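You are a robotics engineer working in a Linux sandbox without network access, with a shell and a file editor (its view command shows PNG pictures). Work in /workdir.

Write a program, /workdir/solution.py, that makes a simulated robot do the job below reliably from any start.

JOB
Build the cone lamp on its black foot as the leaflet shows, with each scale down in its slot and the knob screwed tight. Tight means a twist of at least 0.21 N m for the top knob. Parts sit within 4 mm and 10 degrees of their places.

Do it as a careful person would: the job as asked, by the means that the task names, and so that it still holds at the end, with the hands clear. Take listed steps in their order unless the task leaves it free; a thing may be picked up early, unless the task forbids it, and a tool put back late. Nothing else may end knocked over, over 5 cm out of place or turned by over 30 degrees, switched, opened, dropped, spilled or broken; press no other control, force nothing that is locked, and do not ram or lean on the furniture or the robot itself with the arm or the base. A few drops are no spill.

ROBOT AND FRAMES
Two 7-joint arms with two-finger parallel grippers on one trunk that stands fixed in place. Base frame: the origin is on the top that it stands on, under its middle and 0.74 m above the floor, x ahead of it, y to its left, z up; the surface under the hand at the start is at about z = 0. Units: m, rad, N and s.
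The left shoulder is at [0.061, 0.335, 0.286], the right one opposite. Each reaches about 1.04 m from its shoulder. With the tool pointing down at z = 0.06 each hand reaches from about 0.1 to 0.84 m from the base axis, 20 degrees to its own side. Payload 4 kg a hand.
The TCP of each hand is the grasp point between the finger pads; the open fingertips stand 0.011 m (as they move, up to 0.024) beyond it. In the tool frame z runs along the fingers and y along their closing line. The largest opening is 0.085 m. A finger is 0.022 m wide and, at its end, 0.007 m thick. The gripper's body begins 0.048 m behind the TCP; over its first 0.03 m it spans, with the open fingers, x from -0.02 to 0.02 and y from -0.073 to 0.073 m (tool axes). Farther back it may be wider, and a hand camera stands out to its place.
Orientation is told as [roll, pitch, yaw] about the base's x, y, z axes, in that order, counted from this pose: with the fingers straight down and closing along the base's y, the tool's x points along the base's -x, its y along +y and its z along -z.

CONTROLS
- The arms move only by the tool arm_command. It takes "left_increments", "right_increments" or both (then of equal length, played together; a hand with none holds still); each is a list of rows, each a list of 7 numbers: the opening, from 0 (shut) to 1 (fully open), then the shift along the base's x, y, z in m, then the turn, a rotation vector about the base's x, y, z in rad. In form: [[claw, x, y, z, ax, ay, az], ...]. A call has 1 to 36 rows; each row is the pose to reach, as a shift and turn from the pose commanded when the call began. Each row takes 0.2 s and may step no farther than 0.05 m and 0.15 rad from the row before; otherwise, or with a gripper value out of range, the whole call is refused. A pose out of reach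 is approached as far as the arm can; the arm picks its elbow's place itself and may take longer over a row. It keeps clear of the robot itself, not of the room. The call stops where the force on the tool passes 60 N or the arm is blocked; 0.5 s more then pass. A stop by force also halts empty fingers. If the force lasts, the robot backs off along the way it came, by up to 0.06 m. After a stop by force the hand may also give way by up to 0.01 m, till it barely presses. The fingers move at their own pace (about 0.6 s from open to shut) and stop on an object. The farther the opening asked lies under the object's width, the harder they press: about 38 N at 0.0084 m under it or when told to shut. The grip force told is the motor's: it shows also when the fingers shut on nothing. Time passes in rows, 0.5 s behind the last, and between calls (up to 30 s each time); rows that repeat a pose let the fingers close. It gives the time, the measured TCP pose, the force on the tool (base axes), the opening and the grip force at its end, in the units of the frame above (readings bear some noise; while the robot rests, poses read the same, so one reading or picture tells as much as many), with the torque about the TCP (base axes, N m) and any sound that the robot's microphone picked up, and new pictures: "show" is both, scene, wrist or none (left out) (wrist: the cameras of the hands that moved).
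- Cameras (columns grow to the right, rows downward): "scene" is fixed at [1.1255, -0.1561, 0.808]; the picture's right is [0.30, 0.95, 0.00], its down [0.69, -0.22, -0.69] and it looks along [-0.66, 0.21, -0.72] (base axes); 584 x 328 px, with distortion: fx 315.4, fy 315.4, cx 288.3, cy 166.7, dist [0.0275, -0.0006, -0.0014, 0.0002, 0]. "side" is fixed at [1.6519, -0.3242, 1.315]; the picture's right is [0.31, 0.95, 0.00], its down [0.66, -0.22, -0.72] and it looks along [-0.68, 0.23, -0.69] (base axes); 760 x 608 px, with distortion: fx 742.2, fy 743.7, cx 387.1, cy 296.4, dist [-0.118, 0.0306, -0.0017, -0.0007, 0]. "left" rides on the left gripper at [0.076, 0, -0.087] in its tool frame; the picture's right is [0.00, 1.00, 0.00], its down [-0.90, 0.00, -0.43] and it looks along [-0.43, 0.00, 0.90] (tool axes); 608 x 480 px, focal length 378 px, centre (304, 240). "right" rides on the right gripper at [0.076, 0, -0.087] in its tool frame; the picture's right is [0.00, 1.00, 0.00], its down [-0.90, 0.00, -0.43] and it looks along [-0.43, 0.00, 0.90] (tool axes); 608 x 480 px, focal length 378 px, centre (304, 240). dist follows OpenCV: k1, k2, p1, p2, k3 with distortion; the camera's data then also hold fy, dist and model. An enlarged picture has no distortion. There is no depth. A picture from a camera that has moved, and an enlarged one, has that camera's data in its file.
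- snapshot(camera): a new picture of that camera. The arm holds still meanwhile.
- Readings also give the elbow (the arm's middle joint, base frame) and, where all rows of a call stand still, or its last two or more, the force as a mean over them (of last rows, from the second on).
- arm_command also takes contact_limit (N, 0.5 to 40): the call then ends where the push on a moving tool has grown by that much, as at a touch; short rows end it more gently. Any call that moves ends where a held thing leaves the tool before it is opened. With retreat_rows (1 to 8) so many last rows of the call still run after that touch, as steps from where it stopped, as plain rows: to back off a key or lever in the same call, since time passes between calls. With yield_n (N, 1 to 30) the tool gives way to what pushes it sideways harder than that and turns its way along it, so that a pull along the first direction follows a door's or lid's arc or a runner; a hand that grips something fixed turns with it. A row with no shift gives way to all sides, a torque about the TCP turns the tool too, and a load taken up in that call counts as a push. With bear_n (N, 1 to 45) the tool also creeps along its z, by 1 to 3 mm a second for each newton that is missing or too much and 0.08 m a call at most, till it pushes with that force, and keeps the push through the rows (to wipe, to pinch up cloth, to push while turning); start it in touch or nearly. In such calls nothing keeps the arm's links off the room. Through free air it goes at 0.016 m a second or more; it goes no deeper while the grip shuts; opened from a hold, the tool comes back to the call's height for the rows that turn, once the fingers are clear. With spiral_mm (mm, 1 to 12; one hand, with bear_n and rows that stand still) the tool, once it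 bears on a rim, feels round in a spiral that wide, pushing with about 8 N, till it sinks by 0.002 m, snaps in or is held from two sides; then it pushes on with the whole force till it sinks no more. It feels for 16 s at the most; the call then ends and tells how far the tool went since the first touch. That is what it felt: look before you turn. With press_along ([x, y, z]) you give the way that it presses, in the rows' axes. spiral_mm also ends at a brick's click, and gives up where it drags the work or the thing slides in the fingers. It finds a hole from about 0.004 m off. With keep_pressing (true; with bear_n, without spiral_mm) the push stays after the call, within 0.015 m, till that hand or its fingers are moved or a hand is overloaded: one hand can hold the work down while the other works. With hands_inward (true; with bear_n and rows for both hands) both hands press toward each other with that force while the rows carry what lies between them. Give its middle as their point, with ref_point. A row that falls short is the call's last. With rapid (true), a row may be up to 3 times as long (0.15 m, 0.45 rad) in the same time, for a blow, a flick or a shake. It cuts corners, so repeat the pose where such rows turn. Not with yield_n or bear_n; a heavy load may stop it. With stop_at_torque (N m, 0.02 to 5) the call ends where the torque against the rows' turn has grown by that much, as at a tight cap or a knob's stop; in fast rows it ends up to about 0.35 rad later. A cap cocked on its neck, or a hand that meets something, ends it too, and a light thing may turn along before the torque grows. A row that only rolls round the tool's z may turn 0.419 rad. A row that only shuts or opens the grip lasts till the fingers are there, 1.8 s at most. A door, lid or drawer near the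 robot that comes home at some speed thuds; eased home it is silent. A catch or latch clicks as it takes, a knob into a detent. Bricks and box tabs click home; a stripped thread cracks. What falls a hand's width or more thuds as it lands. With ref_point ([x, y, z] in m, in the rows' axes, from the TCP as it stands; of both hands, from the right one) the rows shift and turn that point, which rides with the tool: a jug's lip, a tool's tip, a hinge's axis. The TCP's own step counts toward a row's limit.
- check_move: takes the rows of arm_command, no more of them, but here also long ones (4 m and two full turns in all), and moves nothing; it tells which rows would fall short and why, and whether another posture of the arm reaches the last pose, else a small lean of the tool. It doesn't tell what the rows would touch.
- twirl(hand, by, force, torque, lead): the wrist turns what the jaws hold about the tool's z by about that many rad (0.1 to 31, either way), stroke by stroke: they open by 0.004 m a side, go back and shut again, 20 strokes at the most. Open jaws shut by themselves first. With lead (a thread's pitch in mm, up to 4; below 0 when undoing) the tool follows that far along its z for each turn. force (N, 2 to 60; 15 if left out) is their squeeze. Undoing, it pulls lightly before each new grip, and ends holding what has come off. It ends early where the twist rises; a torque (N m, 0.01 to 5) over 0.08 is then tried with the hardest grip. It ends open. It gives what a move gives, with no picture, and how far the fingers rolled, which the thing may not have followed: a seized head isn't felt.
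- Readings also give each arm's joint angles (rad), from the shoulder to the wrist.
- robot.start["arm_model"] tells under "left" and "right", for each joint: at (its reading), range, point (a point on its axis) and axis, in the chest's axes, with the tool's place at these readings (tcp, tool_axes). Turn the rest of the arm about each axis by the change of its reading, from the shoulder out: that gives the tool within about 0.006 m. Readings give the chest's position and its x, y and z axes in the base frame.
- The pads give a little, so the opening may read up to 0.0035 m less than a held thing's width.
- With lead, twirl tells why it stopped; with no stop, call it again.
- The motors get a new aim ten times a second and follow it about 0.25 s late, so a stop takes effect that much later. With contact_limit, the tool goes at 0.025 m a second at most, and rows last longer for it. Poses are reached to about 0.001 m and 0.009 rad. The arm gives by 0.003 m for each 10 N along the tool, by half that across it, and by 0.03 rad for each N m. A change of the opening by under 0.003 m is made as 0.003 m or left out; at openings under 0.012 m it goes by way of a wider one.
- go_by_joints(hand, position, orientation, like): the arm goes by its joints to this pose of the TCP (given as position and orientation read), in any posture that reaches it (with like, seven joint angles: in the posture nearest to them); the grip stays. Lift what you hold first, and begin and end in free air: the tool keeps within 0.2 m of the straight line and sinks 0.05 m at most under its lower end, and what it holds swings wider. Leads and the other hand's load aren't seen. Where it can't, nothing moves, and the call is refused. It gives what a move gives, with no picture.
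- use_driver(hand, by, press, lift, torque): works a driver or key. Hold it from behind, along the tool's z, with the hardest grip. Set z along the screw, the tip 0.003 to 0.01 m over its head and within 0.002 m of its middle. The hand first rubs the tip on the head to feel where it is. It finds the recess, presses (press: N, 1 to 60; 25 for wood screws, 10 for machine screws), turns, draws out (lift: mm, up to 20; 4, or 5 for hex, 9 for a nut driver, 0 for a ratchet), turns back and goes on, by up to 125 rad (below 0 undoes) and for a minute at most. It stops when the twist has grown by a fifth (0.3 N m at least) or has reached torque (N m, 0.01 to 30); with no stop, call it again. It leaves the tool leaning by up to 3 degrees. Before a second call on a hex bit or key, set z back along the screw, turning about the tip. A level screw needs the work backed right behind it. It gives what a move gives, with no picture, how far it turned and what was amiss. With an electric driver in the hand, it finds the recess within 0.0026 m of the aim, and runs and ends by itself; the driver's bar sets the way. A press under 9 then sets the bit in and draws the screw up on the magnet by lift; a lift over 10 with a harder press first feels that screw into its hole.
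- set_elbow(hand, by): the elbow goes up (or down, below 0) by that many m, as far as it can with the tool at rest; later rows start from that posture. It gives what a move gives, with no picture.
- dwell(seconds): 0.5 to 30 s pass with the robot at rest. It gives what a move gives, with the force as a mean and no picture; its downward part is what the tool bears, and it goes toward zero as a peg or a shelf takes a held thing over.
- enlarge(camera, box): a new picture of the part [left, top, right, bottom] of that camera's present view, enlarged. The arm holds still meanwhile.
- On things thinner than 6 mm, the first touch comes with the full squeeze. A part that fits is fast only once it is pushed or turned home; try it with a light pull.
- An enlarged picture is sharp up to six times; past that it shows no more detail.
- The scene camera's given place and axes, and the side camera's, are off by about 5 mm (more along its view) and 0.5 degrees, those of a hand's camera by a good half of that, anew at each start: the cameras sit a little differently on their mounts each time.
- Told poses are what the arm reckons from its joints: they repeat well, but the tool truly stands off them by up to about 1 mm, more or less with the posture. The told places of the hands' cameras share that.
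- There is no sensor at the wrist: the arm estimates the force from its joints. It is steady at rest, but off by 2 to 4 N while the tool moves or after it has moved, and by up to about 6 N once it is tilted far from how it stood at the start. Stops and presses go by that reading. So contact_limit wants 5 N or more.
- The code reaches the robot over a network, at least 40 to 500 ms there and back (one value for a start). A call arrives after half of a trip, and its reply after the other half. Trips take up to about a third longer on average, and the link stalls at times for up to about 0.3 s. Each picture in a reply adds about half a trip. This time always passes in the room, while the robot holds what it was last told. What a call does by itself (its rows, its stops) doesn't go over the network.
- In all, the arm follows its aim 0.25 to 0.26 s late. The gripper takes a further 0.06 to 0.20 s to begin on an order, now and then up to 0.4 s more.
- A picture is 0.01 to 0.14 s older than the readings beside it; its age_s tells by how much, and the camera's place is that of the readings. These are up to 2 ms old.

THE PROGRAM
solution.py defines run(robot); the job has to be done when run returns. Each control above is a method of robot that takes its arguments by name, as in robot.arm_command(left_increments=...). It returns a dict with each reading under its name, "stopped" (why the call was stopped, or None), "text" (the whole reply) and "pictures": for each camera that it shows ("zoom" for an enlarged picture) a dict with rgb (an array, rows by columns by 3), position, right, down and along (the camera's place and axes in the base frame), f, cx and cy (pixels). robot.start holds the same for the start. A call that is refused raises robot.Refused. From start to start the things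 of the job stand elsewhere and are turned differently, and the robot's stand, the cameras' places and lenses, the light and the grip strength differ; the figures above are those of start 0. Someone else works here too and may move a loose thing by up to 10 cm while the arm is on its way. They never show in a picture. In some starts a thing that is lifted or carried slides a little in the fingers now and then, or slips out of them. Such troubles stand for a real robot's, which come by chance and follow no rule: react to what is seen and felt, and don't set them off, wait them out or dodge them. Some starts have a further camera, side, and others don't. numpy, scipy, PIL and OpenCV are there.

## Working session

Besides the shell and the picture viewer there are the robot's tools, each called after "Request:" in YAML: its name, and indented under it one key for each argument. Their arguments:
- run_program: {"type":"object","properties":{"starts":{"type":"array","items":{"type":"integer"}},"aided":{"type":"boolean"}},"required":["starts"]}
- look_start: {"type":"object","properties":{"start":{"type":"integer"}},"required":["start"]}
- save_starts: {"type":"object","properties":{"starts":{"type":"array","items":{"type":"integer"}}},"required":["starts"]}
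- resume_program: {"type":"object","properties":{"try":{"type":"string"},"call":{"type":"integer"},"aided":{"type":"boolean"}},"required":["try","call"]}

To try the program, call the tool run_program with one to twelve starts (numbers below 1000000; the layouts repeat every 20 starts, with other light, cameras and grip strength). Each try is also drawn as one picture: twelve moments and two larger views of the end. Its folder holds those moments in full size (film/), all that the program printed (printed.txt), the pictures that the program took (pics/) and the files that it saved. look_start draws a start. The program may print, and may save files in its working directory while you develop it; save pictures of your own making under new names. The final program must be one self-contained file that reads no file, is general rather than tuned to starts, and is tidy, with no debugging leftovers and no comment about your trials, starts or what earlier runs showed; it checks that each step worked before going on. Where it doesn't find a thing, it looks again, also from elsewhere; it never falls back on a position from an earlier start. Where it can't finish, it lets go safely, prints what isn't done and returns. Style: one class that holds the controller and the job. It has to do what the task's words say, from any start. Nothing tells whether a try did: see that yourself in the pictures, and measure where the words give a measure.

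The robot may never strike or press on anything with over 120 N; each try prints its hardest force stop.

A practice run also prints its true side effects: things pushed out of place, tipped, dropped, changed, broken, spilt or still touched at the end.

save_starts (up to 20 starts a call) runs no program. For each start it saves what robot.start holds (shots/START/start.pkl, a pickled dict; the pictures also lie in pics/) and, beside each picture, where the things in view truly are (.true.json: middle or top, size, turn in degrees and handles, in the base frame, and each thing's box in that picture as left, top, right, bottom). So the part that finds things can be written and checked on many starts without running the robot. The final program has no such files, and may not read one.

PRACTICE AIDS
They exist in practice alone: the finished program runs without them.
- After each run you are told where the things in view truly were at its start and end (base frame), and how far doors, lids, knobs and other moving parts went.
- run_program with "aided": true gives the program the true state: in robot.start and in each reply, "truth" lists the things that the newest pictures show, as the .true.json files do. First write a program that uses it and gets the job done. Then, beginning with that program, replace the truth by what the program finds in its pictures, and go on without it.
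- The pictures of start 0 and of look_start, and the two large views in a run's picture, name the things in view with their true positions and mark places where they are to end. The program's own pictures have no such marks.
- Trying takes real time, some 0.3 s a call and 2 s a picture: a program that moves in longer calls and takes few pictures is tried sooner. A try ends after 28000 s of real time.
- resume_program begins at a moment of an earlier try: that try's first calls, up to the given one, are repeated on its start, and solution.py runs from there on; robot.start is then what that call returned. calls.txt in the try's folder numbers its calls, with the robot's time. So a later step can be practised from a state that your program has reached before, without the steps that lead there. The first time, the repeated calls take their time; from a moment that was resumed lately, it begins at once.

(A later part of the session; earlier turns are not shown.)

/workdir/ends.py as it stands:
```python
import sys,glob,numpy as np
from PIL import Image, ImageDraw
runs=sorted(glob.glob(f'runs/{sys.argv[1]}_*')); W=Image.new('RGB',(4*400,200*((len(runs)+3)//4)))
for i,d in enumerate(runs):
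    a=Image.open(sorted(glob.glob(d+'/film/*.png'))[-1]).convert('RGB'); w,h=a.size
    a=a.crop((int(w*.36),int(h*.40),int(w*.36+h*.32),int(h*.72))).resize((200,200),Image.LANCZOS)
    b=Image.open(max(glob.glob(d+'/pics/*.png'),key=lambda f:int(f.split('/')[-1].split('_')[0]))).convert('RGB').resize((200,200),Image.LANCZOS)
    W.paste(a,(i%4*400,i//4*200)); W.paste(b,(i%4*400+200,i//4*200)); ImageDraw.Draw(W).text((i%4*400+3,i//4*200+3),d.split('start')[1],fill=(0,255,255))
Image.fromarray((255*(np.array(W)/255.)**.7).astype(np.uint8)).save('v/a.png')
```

Request:
run_program:
  starts: [330,331,334,336,338,340,341,353,355,373,393,413]

```text
start 330: the program ran to its end; ended at 1226 s after 684 calls; force stops 0; side effects: none; picture: runs/068_start330/film.png
truly, at the start (base frame, m): light sleeve middle [0.543, 0.033, 0.052], turned 27.0 degrees; large lamp ring middle [0.651, -0.064, 0.029], turned 135.0 degrees; large veneer scale middle [0.743, -0.135, 0.069], turned 135.0 degrees; large veneer scale middle [0.673, -0.206, 0.069], turned 135.0 degrees; large veneer scale middle [0.602, -0.277, 0.069], turned 135.0 degrees; large veneer scale middle [0.791, -0.183, 0.069], turned -45.0 degrees; large veneer scale middle [0.72, -0.254, 0.069], turned -45.0 degrees; large veneer scale middle [0.65, -0.324, 0.069], turned -45.0 degrees; medium lamp ring middle [0.511, -0.173, 0.027], turned 36.0 degrees; medium veneer scale middle [0.28, 0.328, 0.078], turned 135.0 degrees; medium veneer scale middle [0.209, 0.258, 0.078], turned 135.0 degrees; medium veneer scale middle [0.138, 0.187, 0.078], turned 135.0 degrees; medium veneer scale middle [0.335, 0.273, 0.078], turned -45.0 degrees; medium veneer scale middle [0.265, 0.202, 0.078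], turned -45.0 degrees; medium veneer scale middle [0.194, 0.131, 0.078], turned -45.0 degrees; small lamp ring middle [0.602, 0.124, 0.011], turned 139.0 degrees
truly, at the end (base frame, m): light sleeve middle [0.439, -0.028, 0.071], turned 24.0 degrees; large lamp ring middle [0.439, -0.028, 0.134], turned -165.0 degrees; large veneer scale middle [0.377, -0.045, 0.092], turned -166.0 degrees; large veneer scale middle [0.422, -0.09, 0.092], turned -104.0 degrees; large veneer scale middle [0.455, 0.033, 0.092], turned 75.0 degrees; large veneer scale middle [0.394, 0.017, 0.092], turned 134.0 degrees; large veneer scale middle [0.5, -0.012, 0.092], turned 15.0 degrees; large veneer scale middle [0.483, -0.074, 0.092], turned -45.0 degrees; medium lamp ring middle [0.438, -0.028, 0.171], turned 15.0 degrees; medium veneer scale middle [0.496, -0.043, 0.141], turned -14.0 degrees; medium veneer scale middle [0.453, -0.085, 0.141], turned -75.0 degrees; medium veneer scale middle [0.48, 0.013, 0.141], turned 45.0 degrees; medium veneer scale middle [0.382, -0.013, 0.141], turned 165.0 degrees; medium veneer scale middle [0.423, 0.029, 0.141], turned 105.0 degrees; medium veneer scale middle [0.396, -0.07, 0.141], turned -135.0 degrees; small lamp ring middle [0.438, -0.028, 0.194], turned 14.0 degrees
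The lamp is built and the knob is tight.

start 331: the program ran to its end; ended at 1395 s after 707 calls; force stops 0; side effects: none; picture: runs/068_start331/film.png
truly, at the start (base frame, m): light sleeve middle [0.564, -0.01, 0.052], turned -106.0 degrees; large lamp ring middle [0.651, -0.064, 0.029], turned 135.0 degrees; large veneer scale middle [0.743, -0.135, 0.069], turned 135.0 degrees; large veneer scale middle [0.673, -0.206, 0.069], turned 135.0 degrees; large veneer scale middle [0.602, -0.277, 0.069], turned 135.0 degrees; large veneer scale middle [0.791, -0.183, 0.069], turned -45.0 degrees; large veneer scale middle [0.72, -0.253, 0.069], turned -45.0 degrees; large veneer scale middle [0.65, -0.324, 0.069], turned -45.0 degrees; medium lamp ring middle [0.516, -0.216, 0.027], turned 140.0 degrees; medium veneer scale middle [0.28, 0.328, 0.078], turned 135.0 degrees; medium veneer scale middle [0.209, 0.258, 0.078], turned 135.0 degrees; medium veneer scale middle [0.138, 0.187, 0.078], turned 135.0 degrees; medium veneer scale middle [0.335, 0.273, 0.078], turned -45.0 degrees; medium veneer scale middle [0.265, 0.202, 0.078], turned -45.0 degrees; medium veneer scale middle [0.194, 0.131, 0.078], turned -45.0 degrees; small lamp ring middle [0.6, 0.07, 0.014], turned -171.0 degrees
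truly, at the end (base frame, m): light sleeve middle [0.438, -0.028, 0.071], turned -102.0 degrees; large lamp ring middle [0.438, -0.028, 0.134], turned 133.0 degrees; large veneer scale middle [0.376, -0.042, 0.092], turned -168.0 degrees; large veneer scale middle [0.457, 0.033, 0.092], turned 72.0 degrees; large veneer scale middle [0.501, -0.013, 0.092], turned 14.0 degrees; large veneer scale middle [0.395, 0.019, 0.092], turned 133.0 degrees; large veneer scale middle [0.42, -0.089, 0.092], turned -107.0 degrees; large veneer scale middle [0.482, -0.074, 0.092], turned -46.0 degrees; medium lamp ring middle [0.438, -0.028, 0.171], turned 74.0 degrees; medium veneer scale middle [0.381, -0.012, 0.141], turned 165.0 degrees; medium veneer scale middle [0.481, 0.013, 0.141], turned 45.0 degrees; medium veneer scale middle [0.424, 0.029, 0.141], turned 103.0 degrees; medium veneer scale middle [0.495, -0.044, 0.141], turned -16.0 degrees; medium veneer scale middle [0.453, -0.085, 0.141], turned -76.0 degrees; medium veneer scale middle [0.396, -0.069, 0.141], turned -136.0 degrees; small lamp ring middle [0.439, -0.028, 0.194], turned -105.0 degrees
The lamp is built and the knob is tight.

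start 334: the program ran to its end; ended at 1240 s after 674 calls; force stops 0; side effects: none; picture: runs/068_start334/film.png
truly, at the start (base frame, m): light sleeve middle [0.523, 0.031, 0.052], turned -94.0 degrees; large lamp ring middle [0.651, -0.064, 0.029], turned 135.0 degrees; large veneer scale middle [0.743, -0.135, 0.069], turned 135.0 degrees; large veneer scale middle [0.673, -0.206, 0.069], turned 135.0 degrees; large veneer scale middle [0.602, -0.277, 0.069], turned 135.0 degrees; large veneer scale middle [0.791, -0.183, 0.069], turned -45.0 degrees; large veneer scale middle [0.72, -0.253, 0.069], turned -45.0 degrees; large veneer scale middle [0.65, -0.324, 0.069], turned -45.0 degrees; medium lamp ring middle [0.53, -0.117, 0.027], turned -44.0 degrees; medium veneer scale middle [0.28, 0.328, 0.078], turned 135.0 degrees; medium veneer scale middle [0.209, 0.258, 0.078], turned 135.0 degrees; medium veneer scale middle [0.138, 0.187, 0.078], turned 135.0 degrees; medium veneer scale middle [0.335, 0.273, 0.078], turned -45.0 degrees; medium veneer scale middle [0.265, 0.202, 0.078], turned -45.0 degrees; medium veneer scale middle [0.194, 0.131, 0.078], turned -45.0 degrees; small lamp ring middle [0.614, 0.111, 0.011], turned -55.0 degrees
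truly, at the end (base frame, m): light sleeve middle [0.439, -0.029, 0.071], turned -85.0 degrees; large lamp ring middle [0.439, -0.028, 0.134], turned 135.0 degrees; large veneer scale middle [0.377, -0.045, 0.092], turned -165.0 degrees; large veneer scale middle [0.484, -0.073, 0.092], turned -45.0 degrees; large veneer scale middle [0.456, 0.033, 0.092], turned 74.0 degrees; large veneer scale middle [0.394, 0.017, 0.092], turned 135.0 degrees; large veneer scale middle [0.422, -0.09, 0.092], turned -106.0 degrees; large veneer scale middle [0.5, -0.012, 0.092], turned 15.0 degrees; medium lamp ring middle [0.438, -0.029, 0.171], turned -105.0 degrees; medium veneer scale middle [0.453, -0.086, 0.141], turned -76.0 degrees; medium veneer scale middle [0.396, -0.07, 0.141], turned -136.0 degrees; medium veneer scale middle [0.48, 0.013, 0.141], turned 45.0 degrees; medium veneer scale middle [0.382, -0.013, 0.141], turned 165.0 degrees; medium veneer scale middle [0.495, -0.044, 0.141], turned -15.0 degrees; medium veneer scale middle [0.423, 0.028, 0.141], turned 105.0 degrees; small lamp ring middle [0.439, -0.029, 0.194], turned 15.0 degrees
The lamp is built and the knob is tight.

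start 336: the program ran to its end; ended at 1473 s after 668 calls; force stops 0; side effects: none; picture: runs/068_start336/film.png
truly, at the start (base frame, m): light sleeve middle [0.559, -0.015, 0.052], turned 114.0 degrees; large lamp ring middle [0.716, 0.002, 0.028], turned -39.0 degrees; large veneer scale middle [0.743, -0.135, 0.069], turned 135.0 degrees; large veneer scale middle [0.673, -0.206, 0.069], turned 135.0 degrees; large veneer scale middle [0.602, -0.277, 0.069], turned 135.0 degrees; large veneer scale middle [0.791, -0.183, 0.069], turned -45.0 degrees; large veneer scale middle [0.72, -0.253, 0.069], turned -45.0 degrees; large veneer scale middle [0.65, -0.324, 0.069], turned -45.0 degrees; medium lamp ring middle [0.553, -0.187, 0.027], turned 170.0 degrees; medium veneer scale middle [0.28, 0.328, 0.078], turned 135.0 degrees; medium veneer scale middle [0.209, 0.258, 0.078], turned 135.0 degrees; medium veneer scale middle [0.138, 0.187, 0.078], turned 135.0 degrees; medium veneer scale middle [0.335, 0.273, 0.078], turned -45.0 degrees; medium veneer scale middle [0.265, 0.202, 0.078], turned -45.0 degrees; medium veneer scale middle [0.194, 0.131, 0.078], turned -45.0 degrees; small lamp ring middle [0.516, 0.177, 0.014], turned -68.0 degrees
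truly, at the end (base frame, m): light sleeve middle [0.438, -0.029, 0.071], turned 107.0 degrees; large lamp ring middle [0.438, -0.028, 0.134], turned -106.0 degrees; large veneer scale middle [0.376, -0.044, 0.092], turned -166.0 degrees; large veneer scale middle [0.456, 0.033, 0.092], turned 74.0 degrees; large veneer scale middle [0.5, -0.013, 0.092], turned 14.0 degrees; large veneer scale middle [0.394, 0.017, 0.092], turned 135.0 degrees; large veneer scale middle [0.483, -0.074, 0.092], turned -46.0 degrees; large veneer scale middle [0.421, -0.089, 0.092], turned -106.0 degrees; medium lamp ring middle [0.438, -0.028, 0.171], turned 134.0 degrees; medium veneer scale middle [0.495, -0.045, 0.141], turned -17.0 degrees; medium veneer scale middle [0.481, 0.012, 0.141], turned 43.0 degrees; medium veneer scale middle [0.424, 0.029, 0.141], turned 105.0 degrees; medium veneer scale middle [0.382, -0.012, 0.141], turned 164.0 degrees; medium veneer scale middle [0.452, -0.086, 0.141], turned -77.0 degrees; medium veneer scale middle [0.396, -0.069, 0.141], turned -136.0 degrees; small lamp ring middle [0.438, -0.028, 0.194], turned -106.0 degrees
The lamp is built and the knob is tight.

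start 338: the program ran to its end; ended at 1223 s after 675 calls; force stops 0; side effects: none; picture: runs/068_start338/film.png
truly, at the start (base frame, m): light sleeve middle [0.683, 0.103, 0.017], turned -52.0 degrees; large lamp ring middle [0.668, -0.078, 0.029], turned -42.0 degrees; large veneer scale middle [0.743, -0.135, 0.069], turned 135.0 degrees; large veneer scale middle [0.673, -0.206, 0.069], turned 135.0 degrees; large veneer scale middle [0.602, -0.277, 0.069], turned 135.0 degrees; large veneer scale middle [0.791, -0.183, 0.069], turned -45.0 degrees; large veneer scale middle [0.72, -0.253, 0.069], turned -45.0 degrees; large veneer scale middle [0.65, -0.324, 0.069], turned -45.0 degrees; medium lamp ring middle [0.559, -0.172, 0.027], turned 157.0 degrees; medium veneer scale middle [0.28, 0.328, 0.078], turned 135.0 degrees; medium veneer scale middle [0.209, 0.258, 0.078], turned 135.0 degrees; medium veneer scale middle [0.138, 0.187, 0.078], turned 135.0 degrees; medium veneer scale middle [0.335, 0.273, 0.078], turned -45.0 degrees; medium veneer scale middle [0.265, 0.202, 0.078], turned -45.0 degrees; medium veneer scale middle [0.194, 0.131, 0.078], turned -45.0 degrees; small lamp ring middle [0.469, 0.105, 0.014], turned -71.0 degrees
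truly, at the end (base frame, m): light sleeve middle [0.438, -0.028, 0.071], turned 115.0 degrees; large lamp ring middle [0.439, -0.028, 0.134], turned 14.0 degrees; large veneer scale middle [0.377, -0.044, 0.092], turned -166.0 degrees; large veneer scale middle [0.456, 0.033, 0.092], turned 73.0 degrees; large veneer scale middle [0.5, -0.013, 0.092], turned 14.0 degrees; large veneer scale middle [0.394, 0.017, 0.092], turned 135.0 degrees; large veneer scale middle [0.422, -0.089, 0.092], turned -105.0 degrees; large veneer scale middle [0.483, -0.074, 0.092], turned -47.0 degrees; medium lamp ring middle [0.438, -0.028, 0.171], turned 134.0 degrees; medium veneer scale middle [0.381, -0.011, 0.141], turned 163.0 degrees; medium veneer scale middle [0.481, 0.012, 0.141], turned 43.0 degrees; medium veneer scale middle [0.425, 0.03, 0.141], turned 102.0 degrees; medium veneer scale middle [0.495, -0.044, 0.141], turned -16.0 degrees; medium veneer scale middle [0.453, -0.085, 0.141], turned -74.0 degrees; medium veneer scale middle [0.396, -0.069, 0.141], turned -136.0 degrees; small lamp ring middle [0.438, -0.028, 0.194], turned 15.0 degrees
The lamp is built and the knob is tight.

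start 340: the program ran to its end; ended at 1343 s after 699 calls; force stops 0; side effects: none; picture: runs/068_start340/film.png
truly, at the start (base frame, m): light sleeve middle [0.453, 0.088, 0.052], turned -139.0 degrees; large lamp ring middle [0.622, -0.077, 0.029], turned 141.0 degrees; large veneer scale middle [0.743, -0.135, 0.069], turned 135.0 degrees; large veneer scale middle [0.673, -0.206, 0.069], turned 135.0 degrees; large veneer scale middle [0.602, -0.277, 0.069], turned 135.0 degrees; large veneer scale middle [0.791, -0.183, 0.069], turned -45.0 degrees; large veneer scale middle [0.72, -0.254, 0.069], turned -45.0 degrees; large veneer scale middle [0.65, -0.324, 0.069], turned -45.0 degrees; medium lamp ring middle [0.482, -0.194, 0.027], turned -125.0 degrees; medium veneer scale middle [0.28, 0.328, 0.078], turned 135.0 degrees; medium veneer scale middle [0.209, 0.258, 0.078], turned 135.0 degrees; medium veneer scale middle [0.138, 0.187, 0.078], turned 135.0 degrees; medium veneer scale middle [0.335, 0.273, 0.078], turned -45.0 degrees; medium veneer scale middle [0.265, 0.202, 0.078], turned -45.0 degrees; medium veneer scale middle [0.194, 0.131, 0.078], turned -45.0 degrees; small lamp ring middle [0.545, 0.146, 0.014], turned -18.0 degrees
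truly, at the end (base frame, m): light sleeve middle [0.438, -0.029, 0.071], turned -133.0 degrees; large lamp ring middle [0.438, -0.028, 0.134], turned 135.0 degrees; large veneer scale middle [0.377, -0.045, 0.092], turned -165.0 degrees; large veneer scale middle [0.5, -0.012, 0.092], turned 15.0 degrees; large veneer scale middle [0.422, -0.09, 0.092], turned -105.0 degrees; large veneer scale middle [0.393, 0.017, 0.092], turned 135.0 degrees; large veneer scale middle [0.483, -0.074, 0.092], turned -47.0 degrees; large veneer scale middle [0.455, 0.033, 0.092], turned 74.0 degrees; medium lamp ring middle [0.438, -0.028, 0.171], turned -165.0 degrees; medium veneer scale middle [0.382, -0.013, 0.141], turned 165.0 degrees; medium veneer scale middle [0.453, -0.086, 0.141], turned -76.0 degrees; medium veneer scale middle [0.481, 0.013, 0.141], turned 45.0 degrees; medium veneer scale middle [0.496, -0.044, 0.141], turned -16.0 degrees; medium veneer scale middle [0.424, 0.029, 0.141], turned 105.0 degrees; medium veneer scale middle [0.396, -0.07, 0.141], turned -136.0 degrees; small lamp ring middle [0.438, -0.028, 0.194], turned 14.0 degrees
The lamp is built and the knob is tight.

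start 341: the program ran to its end; ended at 1337 s after 683 calls; force stops 0; side effects: none; picture: runs/068_start341/film.png
truly, at the start (base frame, m): light sleeve middle [0.688, 0.098, 0.016], turned -45.0 degrees; large lamp ring middle [0.651, -0.064, 0.029], turned 135.0 degrees; large veneer scale middle [0.743, -0.135, 0.069], turned 135.0 degrees; large veneer scale middle [0.673, -0.206, 0.069], turned 135.0 degrees; large veneer scale middle [0.602, -0.277, 0.069], turned 135.0 degrees; large veneer scale middle [0.791, -0.183, 0.069], turned -45.0 degrees; large veneer scale middle [0.72, -0.253, 0.069], turned -45.0 degrees; large veneer scale middle [0.65, -0.324, 0.069], turned -45.0 degrees; medium lamp ring middle [0.53, -0.202, 0.027], turned -100.0 degrees; medium veneer scale middle [0.28, 0.328, 0.078], turned 135.0 degrees; medium veneer scale middle [0.209, 0.258, 0.078], turned 135.0 degrees; medium veneer scale middle [0.138, 0.187, 0.078], turned 135.0 degrees; medium veneer scale middle [0.335, 0.273, 0.078], turned -45.0 degrees; medium veneer scale middle [0.265, 0.202, 0.078], turned -45.0 degrees; medium veneer scale middle [0.194, 0.131, 0.078], turned -45.0 degrees; small lamp ring middle [0.588, 0.096, 0.014], turned 151.0 degrees
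truly, at the end (base frame, m): light sleeve middle [0.439, -0.028, 0.071], turned -39.0 degrees; large lamp ring middle [0.438, -0.028, 0.134], turned -165.0 degrees; large veneer scale middle [0.377, -0.044, 0.092], turned -165.0 degrees; large veneer scale middle [0.455, 0.034, 0.092], turned 77.0 degrees; large veneer scale middle [0.422, -0.089, 0.092], turned -105.0 degrees; large veneer scale middle [0.393, 0.017, 0.092], turned 135.0 degrees; large veneer scale middle [0.483, -0.073, 0.092], turned -45.0 degrees; large veneer scale middle [0.5, -0.012, 0.092], turned 15.0 degrees; medium lamp ring middle [0.438, -0.028, 0.171], turned -105.0 degrees; medium veneer scale middle [0.453, -0.085, 0.141], turned -75.0 degrees; medium veneer scale middle [0.495, -0.043, 0.141], turned -16.0 degrees; medium veneer scale middle [0.48, 0.014, 0.141], turned 45.0 degrees; medium veneer scale middle [0.381, -0.013, 0.141], turned 165.0 degrees; medium veneer scale middle [0.396, -0.07, 0.141], turned -136.0 degrees; medium veneer scale middle [0.423, 0.029, 0.141], turned 105.0 degrees; small lamp ring middle [0.439, -0.028, 0.194], turned 135.0 degrees
The lamp is built and the knob is tight.

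start 353: the program ran to its end; ended at 1361 s after 743 calls; force stops 0; side effects: none; picture: runs/068_start353/film.png
truly, at the start (base frame, m): light sleeve middle [0.635, 0.069, 0.052], turned -137.0 degrees; large lamp ring middle [0.651, -0.064, 0.029], turned 135.0 degrees; large veneer scale middle [0.743, -0.135, 0.069], turned 135.0 degrees; large veneer scale middle [0.673, -0.206, 0.069], turned 135.0 degrees; large veneer scale middle [0.602, -0.277, 0.069], turned 135.0 degrees; large veneer scale middle [0.791, -0.183, 0.069], turned -45.0 degrees; large veneer scale middle [0.72, -0.253, 0.069], turned -45.0 degrees; large veneer scale middle [0.65, -0.324, 0.069], turned -45.0 degrees; medium lamp ring middle [0.541, -0.173, 0.027], turned 135.0 degrees; medium veneer scale middle [0.28, 0.328, 0.078], turned 135.0 degrees; medium veneer scale middle [0.209, 0.258, 0.078], turned 135.0 degrees; medium veneer scale middle [0.138, 0.187, 0.078], turned 135.0 degrees; medium veneer scale middle [0.335, 0.273, 0.078], turned -45.0 degrees; medium veneer scale middle [0.265, 0.202, 0.078], turned -45.0 degrees; medium veneer scale middle [0.194, 0.131, 0.078], turned -45.0 degrees; small lamp ring middle [0.409, 0.124, 0.014], turned 113.0 degrees
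truly, at the end (base frame, m): light sleeve middle [0.439, -0.029, 0.071], turned -155.0 degrees; large lamp ring middle [0.438, -0.028, 0.134], turned -166.0 degrees; large veneer scale middle [0.377, -0.044, 0.092], turned -165.0 degrees; large veneer scale middle [0.5, -0.013, 0.092], turned 14.0 degrees; large veneer scale middle [0.421, -0.09, 0.092], turned -107.0 degrees; large veneer scale middle [0.394, 0.017, 0.092], turned 134.0 degrees; large veneer scale middle [0.483, -0.074, 0.092], turned -46.0 degrees; large veneer scale middle [0.456, 0.033, 0.092], turned 74.0 degrees; medium lamp ring middle [0.439, -0.029, 0.171], turned -165.0 degrees; medium veneer scale middle [0.454, -0.086, 0.141], turned -75.0 degrees; medium veneer scale middle [0.397, -0.071, 0.141], turned -132.0 degrees; medium veneer scale middle [0.481, 0.013, 0.141], turned 44.0 degrees; medium veneer scale middle [0.381, -0.014, 0.141], turned 167.0 degrees; medium veneer scale middle [0.423, 0.029, 0.141], turned 105.0 degrees; medium veneer scale middle [0.496, -0.045, 0.141], turned -17.0 degrees; small lamp ring middle [0.438, -0.029, 0.194], turned 136.0 degrees
The lamp is built and the knob is tight.

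start 355: the program ran to its end; ended at 1187 s after 674 calls; force stops 0; side effects: none; picture: runs/068_start355/film.png
truly, at the start (base frame, m): light sleeve middle [0.61, 0.09, 0.052], turned 43.0 degrees; large lamp ring middle [0.639, -0.039, 0.029], turned 16.0 degrees; large veneer scale middle [0.743, -0.135, 0.069], turned 135.0 degrees; large veneer scale middle [0.673, -0.206, 0.069], turned 135.0 degrees; large veneer scale middle [0.602, -0.277, 0.069], turned 135.0 degrees; large veneer scale middle [0.791, -0.183, 0.069], turned -45.0 degrees; large veneer scale middle [0.72, -0.253, 0.069], turned -45.0 degrees; large veneer scale middle [0.65, -0.324, 0.069], turned -45.0 degrees; medium lamp ring middle [0.509, -0.165, 0.027], turned -101.0 degrees; medium veneer scale middle [0.28, 0.328, 0.078], turned 135.0 degrees; medium veneer scale middle [0.209, 0.258, 0.078], turned 135.0 degrees; medium veneer scale middle [0.138, 0.187, 0.078], turned 135.0 degrees; medium veneer scale middle [0.335, 0.273, 0.078], turned -45.0 degrees; medium veneer scale middle [0.265, 0.202, 0.078], turned -45.0 degrees; medium veneer scale middle [0.194, 0.131, 0.078], turned -45.0 degrees; small lamp ring middle [0.387, 0.315, 0.014], turned 11.0 degrees
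truly, at the end (base frame, m): light sleeve middle [0.439, -0.029, 0.071], turned 22.0 degrees; large lamp ring middle [0.439, -0.029, 0.134], turned 15.0 degrees; large veneer scale middle [0.377, -0.045, 0.092], turned -165.0 degrees; large veneer scale middle [0.455, 0.033, 0.092], turned 75.0 degrees; large veneer scale middle [0.483, -0.074, 0.092], turned -45.0 degrees; large veneer scale middle [0.394, 0.016, 0.092], turned 135.0 degrees; large veneer scale middle [0.422, -0.09, 0.092], turned -106.0 degrees; large veneer scale middle [0.5, -0.012, 0.092], turned 15.0 degrees; medium lamp ring middle [0.438, -0.029, 0.171], turned -165.0 degrees; medium veneer scale middle [0.453, -0.086, 0.141], turned -75.0 degrees; medium veneer scale middle [0.495, -0.045, 0.141], turned -15.0 degrees; medium veneer scale middle [0.48, 0.013, 0.141], turned 45.0 degrees; medium veneer scale middle [0.381, -0.013, 0.141], turned 165.0 degrees; medium veneer scale middle [0.423, 0.028, 0.141], turned 105.0 degrees; medium veneer scale middle [0.396, -0.07, 0.141], turned -135.0 degrees; small lamp ring middle [0.438, -0.029, 0.194], turned -105.0 degrees
The lamp is built and the knob is tight.

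start 373: the program ran to its end; ended at 1530 s after 743 calls; force stops 0; side effects: none; picture: runs/068_start373/film.png
truly, at the start (base frame, m): light sleeve middle [0.635, 0.069, 0.052], turned -137.0 degrees; large lamp ring middle [0.651, -0.064, 0.029], turned 135.0 degrees; large veneer scale middle [0.743, -0.135, 0.069], turned 135.0 degrees; large veneer scale middle [0.673, -0.206, 0.069], turned 135.0 degrees; large veneer scale middle [0.602, -0.277, 0.069], turned 135.0 degrees; large veneer scale middle [0.791, -0.183, 0.069], turned -45.0 degrees; large veneer scale middle [0.72, -0.253, 0.069], turned -45.0 degrees; large veneer scale middle [0.65, -0.324, 0.069], turned -45.0 degrees; medium lamp ring middle [0.541, -0.173, 0.027], turned 135.0 degrees; medium veneer scale middle [0.28, 0.328, 0.078], turned 135.0 degrees; medium veneer scale middle [0.209, 0.258, 0.078], turned 135.0 degrees; medium veneer scale middle [0.138, 0.187, 0.078], turned 135.0 degrees; medium veneer scale middle [0.335, 0.273, 0.078], turned -45.0 degrees; medium veneer scale middle [0.265, 0.202, 0.078], turned -45.0 degrees; medium veneer scale middle [0.194, 0.131, 0.078], turned -45.0 degrees; small lamp ring middle [0.409, 0.124, 0.014], turned 113.0 degrees
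truly, at the end (base frame, m): light sleeve middle [0.439, -0.029, 0.071], turned -167.0 degrees; large lamp ring middle [0.439, -0.029, 0.134], turned -165.0 degrees; large veneer scale middle [0.377, -0.045, 0.092], turned -166.0 degrees; large veneer scale middle [0.455, 0.033, 0.092], turned 76.0 degrees; large veneer scale middle [0.5, -0.012, 0.092], turned 15.0 degrees; large veneer scale middle [0.393, 0.016, 0.092], turned 137.0 degrees; large veneer scale middle [0.422, -0.09, 0.092], turned -106.0 degrees; large veneer scale middle [0.484, -0.074, 0.092], turned -46.0 degrees; medium lamp ring middle [0.439, -0.028, 0.171], turned -165.0 degrees; medium veneer scale middle [0.381, -0.014, 0.141], turned 167.0 degrees; medium veneer scale middle [0.454, -0.086, 0.141], turned -75.0 degrees; medium veneer scale middle [0.481, 0.013, 0.141], turned 45.0 degrees; medium veneer scale middle [0.496, -0.045, 0.141], turned -17.0 degrees; medium veneer scale middle [0.424, 0.029, 0.141], turned 104.0 degrees; medium veneer scale middle [0.396, -0.07, 0.141], turned -137.0 degrees; small lamp ring middle [0.439, -0.029, 0.194], turned 134.0 degrees
The lamp is built and the knob is tight.

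start 393: the program ran to its end; ended at 1448 s after 750 calls; force stops 0; side effects: none; picture: runs/068_start393/film.png
truly, at the start (base frame, m): light sleeve middle [0.635, 0.069, 0.052], turned -137.0 degrees; large lamp ring middle [0.651, -0.064, 0.029], turned 135.0 degrees; large veneer scale middle [0.743, -0.135, 0.069], turned 135.0 degrees; large veneer scale middle [0.673, -0.206, 0.069], turned 135.0 degrees; large veneer scale middle [0.602, -0.277, 0.069], turned 135.0 degrees; large veneer scale middle [0.791, -0.183, 0.069], turned -45.0 degrees; large veneer scale middle [0.72, -0.253, 0.069], turned -45.0 degrees; large veneer scale middle [0.65, -0.324, 0.069], turned -45.0 degrees; medium lamp ring middle [0.541, -0.173, 0.027], turned 135.0 degrees; medium veneer scale middle [0.28, 0.328, 0.078], turned 135.0 degrees; medium veneer scale middle [0.209, 0.258, 0.078], turned 135.0 degrees; medium veneer scale middle [0.138, 0.187, 0.078], turned 135.0 degrees; medium veneer scale middle [0.335, 0.273, 0.078], turned -45.0 degrees; medium veneer scale middle [0.265, 0.202, 0.078], turned -45.0 degrees; medium veneer scale middle [0.194, 0.131, 0.078], turned -45.0 degrees; small lamp ring middle [0.409, 0.124, 0.014], turned 113.0 degrees
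truly, at the end (base frame, m): light sleeve middle [0.438, -0.028, 0.071], turned -167.0 degrees; large lamp ring middle [0.439, -0.028, 0.134], turned -165.0 degrees; large veneer scale middle [0.377, -0.044, 0.092], turned -165.0 degrees; large veneer scale middle [0.456, 0.033, 0.092], turned 73.0 degrees; large veneer scale middle [0.422, -0.09, 0.092], turned -105.0 degrees; large veneer scale middle [0.394, 0.017, 0.092], turned 134.0 degrees; large veneer scale middle [0.484, -0.073, 0.092], turned -43.0 degrees; large veneer scale middle [0.5, -0.012, 0.092], turned 15.0 degrees; medium lamp ring middle [0.438, -0.028, 0.171], turned -165.0 degrees; medium veneer scale middle [0.381, -0.013, 0.141], turned 166.0 degrees; medium veneer scale middle [0.48, 0.013, 0.141], turned 45.0 degrees; medium veneer scale middle [0.423, 0.029, 0.141], turned 105.0 degrees; medium veneer scale middle [0.495, -0.044, 0.141], turned -15.0 degrees; medium veneer scale middle [0.396, -0.07, 0.141], turned -135.0 degrees; medium veneer scale middle [0.453, -0.086, 0.141], turned -76.0 degrees; small lamp ring middle [0.438, -0.028, 0.194], turned 135.0 degrees
The lamp is built and the knob is tight.

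start 413: the program ran to its end; ended at 1463 s after 769 calls; force stops 0; side effects: none; picture: runs/068_start413/film.png
truly, at the start (base frame, m): light sleeve middle [0.635, 0.069, 0.052], turned -137.0 degrees; large lamp ring middle [0.651, -0.064, 0.029], turned 135.0 degrees; large veneer scale middle [0.743, -0.135, 0.069], turned 135.0 degrees; large veneer scale middle [0.673, -0.206, 0.069], turned 135.0 degrees; large veneer scale middle [0.602, -0.277, 0.069], turned 135.0 degrees; large veneer scale middle [0.791, -0.183, 0.069], turned -45.0 degrees; large veneer scale middle [0.72, -0.253, 0.069], turned -45.0 degrees; large veneer scale middle [0.65, -0.324, 0.069], turned -45.0 degrees; medium lamp ring middle [0.541, -0.173, 0.027], turned 135.0 degrees; medium veneer scale middle [0.28, 0.328, 0.078], turned 135.0 degrees; medium veneer scale middle [0.209, 0.258, 0.078], turned 135.0 degrees; medium veneer scale middle [0.138, 0.187, 0.078], turned 135.0 degrees; medium veneer scale middle [0.335, 0.273, 0.078], turned -45.0 degrees; medium veneer scale middle [0.265, 0.202, 0.078], turned -45.0 degrees; medium veneer scale middle [0.194, 0.131, 0.078], turned -45.0 degrees; small lamp ring middle [0.409, 0.124, 0.014], turned 113.0 degrees
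truly, at the end (base frame, m): light sleeve middle [0.438, -0.027, 0.071], turned -158.0 degrees; large lamp ring middle [0.439, -0.028, 0.134], turned 135.0 degrees; large veneer scale middle [0.377, -0.045, 0.092], turned -164.0 degrees; large veneer scale middle [0.484, -0.073, 0.092], turned -45.0 degrees; large veneer scale middle [0.5, -0.011, 0.092], turned 16.0 degrees; large veneer scale middle [0.393, 0.017, 0.092], turned 135.0 degrees; large veneer scale middle [0.423, -0.089, 0.092], turned -105.0 degrees; large veneer scale middle [0.455, 0.034, 0.092], turned 75.0 degrees; medium lamp ring middle [0.439, -0.028, 0.171], turned -165.0 degrees; medium veneer scale middle [0.382, -0.013, 0.141], turned 165.0 degrees; medium veneer scale middle [0.397, -0.07, 0.141], turned -134.0 degrees; medium veneer scale middle [0.48, 0.014, 0.141], turned 45.0 degrees; medium veneer scale middle [0.496, -0.043, 0.141], turned -15.0 degrees; medium veneer scale middle [0.423, 0.029, 0.141], turned 105.0 degrees; medium veneer scale middle [0.454, -0.085, 0.141], turned -75.0 degrees; small lamp ring middle [0.439, -0.028, 0.194], turned 135.0 degrees
Trying again: the medium scale slipped out of the fingers.
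The lamp is built and the knob is tight.
```

```bash
cd /workdir; cmp solution.py runs/068_start413/solution.py && echo same; grep -nE "open\(|pickle|imwrite|\.save\(|truth|DEV|environ" solution.py; grep -c "^class " solution.py; grep -nE "#" solution.py | grep -v -- "-----" | cut -c1-150; python ends.py 068
```

```text
same
1
231:# A rest is a way in which a part lies on a level surface: its pose there, and the point, the
232:# width and the hue of a spot on it that stands out from above. Redness is log(red / green).
233:# A makeshift is a kind of grip that only serves to pass a part to the other hand.
768:    far_across = np.interp(out, (0.3, 0.4, 0.5, 0.6), (1.25, 1.38, 1.38, 1.25))  # between the trunk and the other arm
1578:        if part.shape.fold == 3:  # the leaflet has one small scale pointing to its reader's right
```

View /workdir/v/a.png

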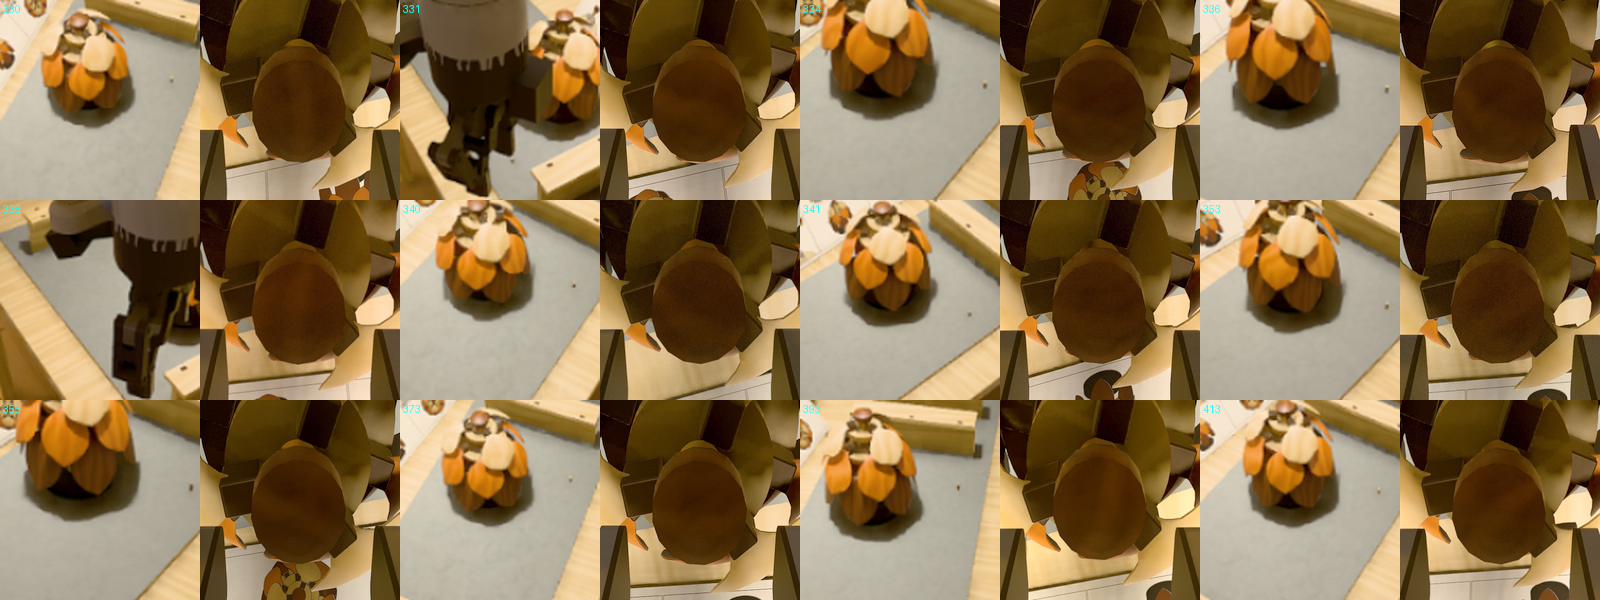

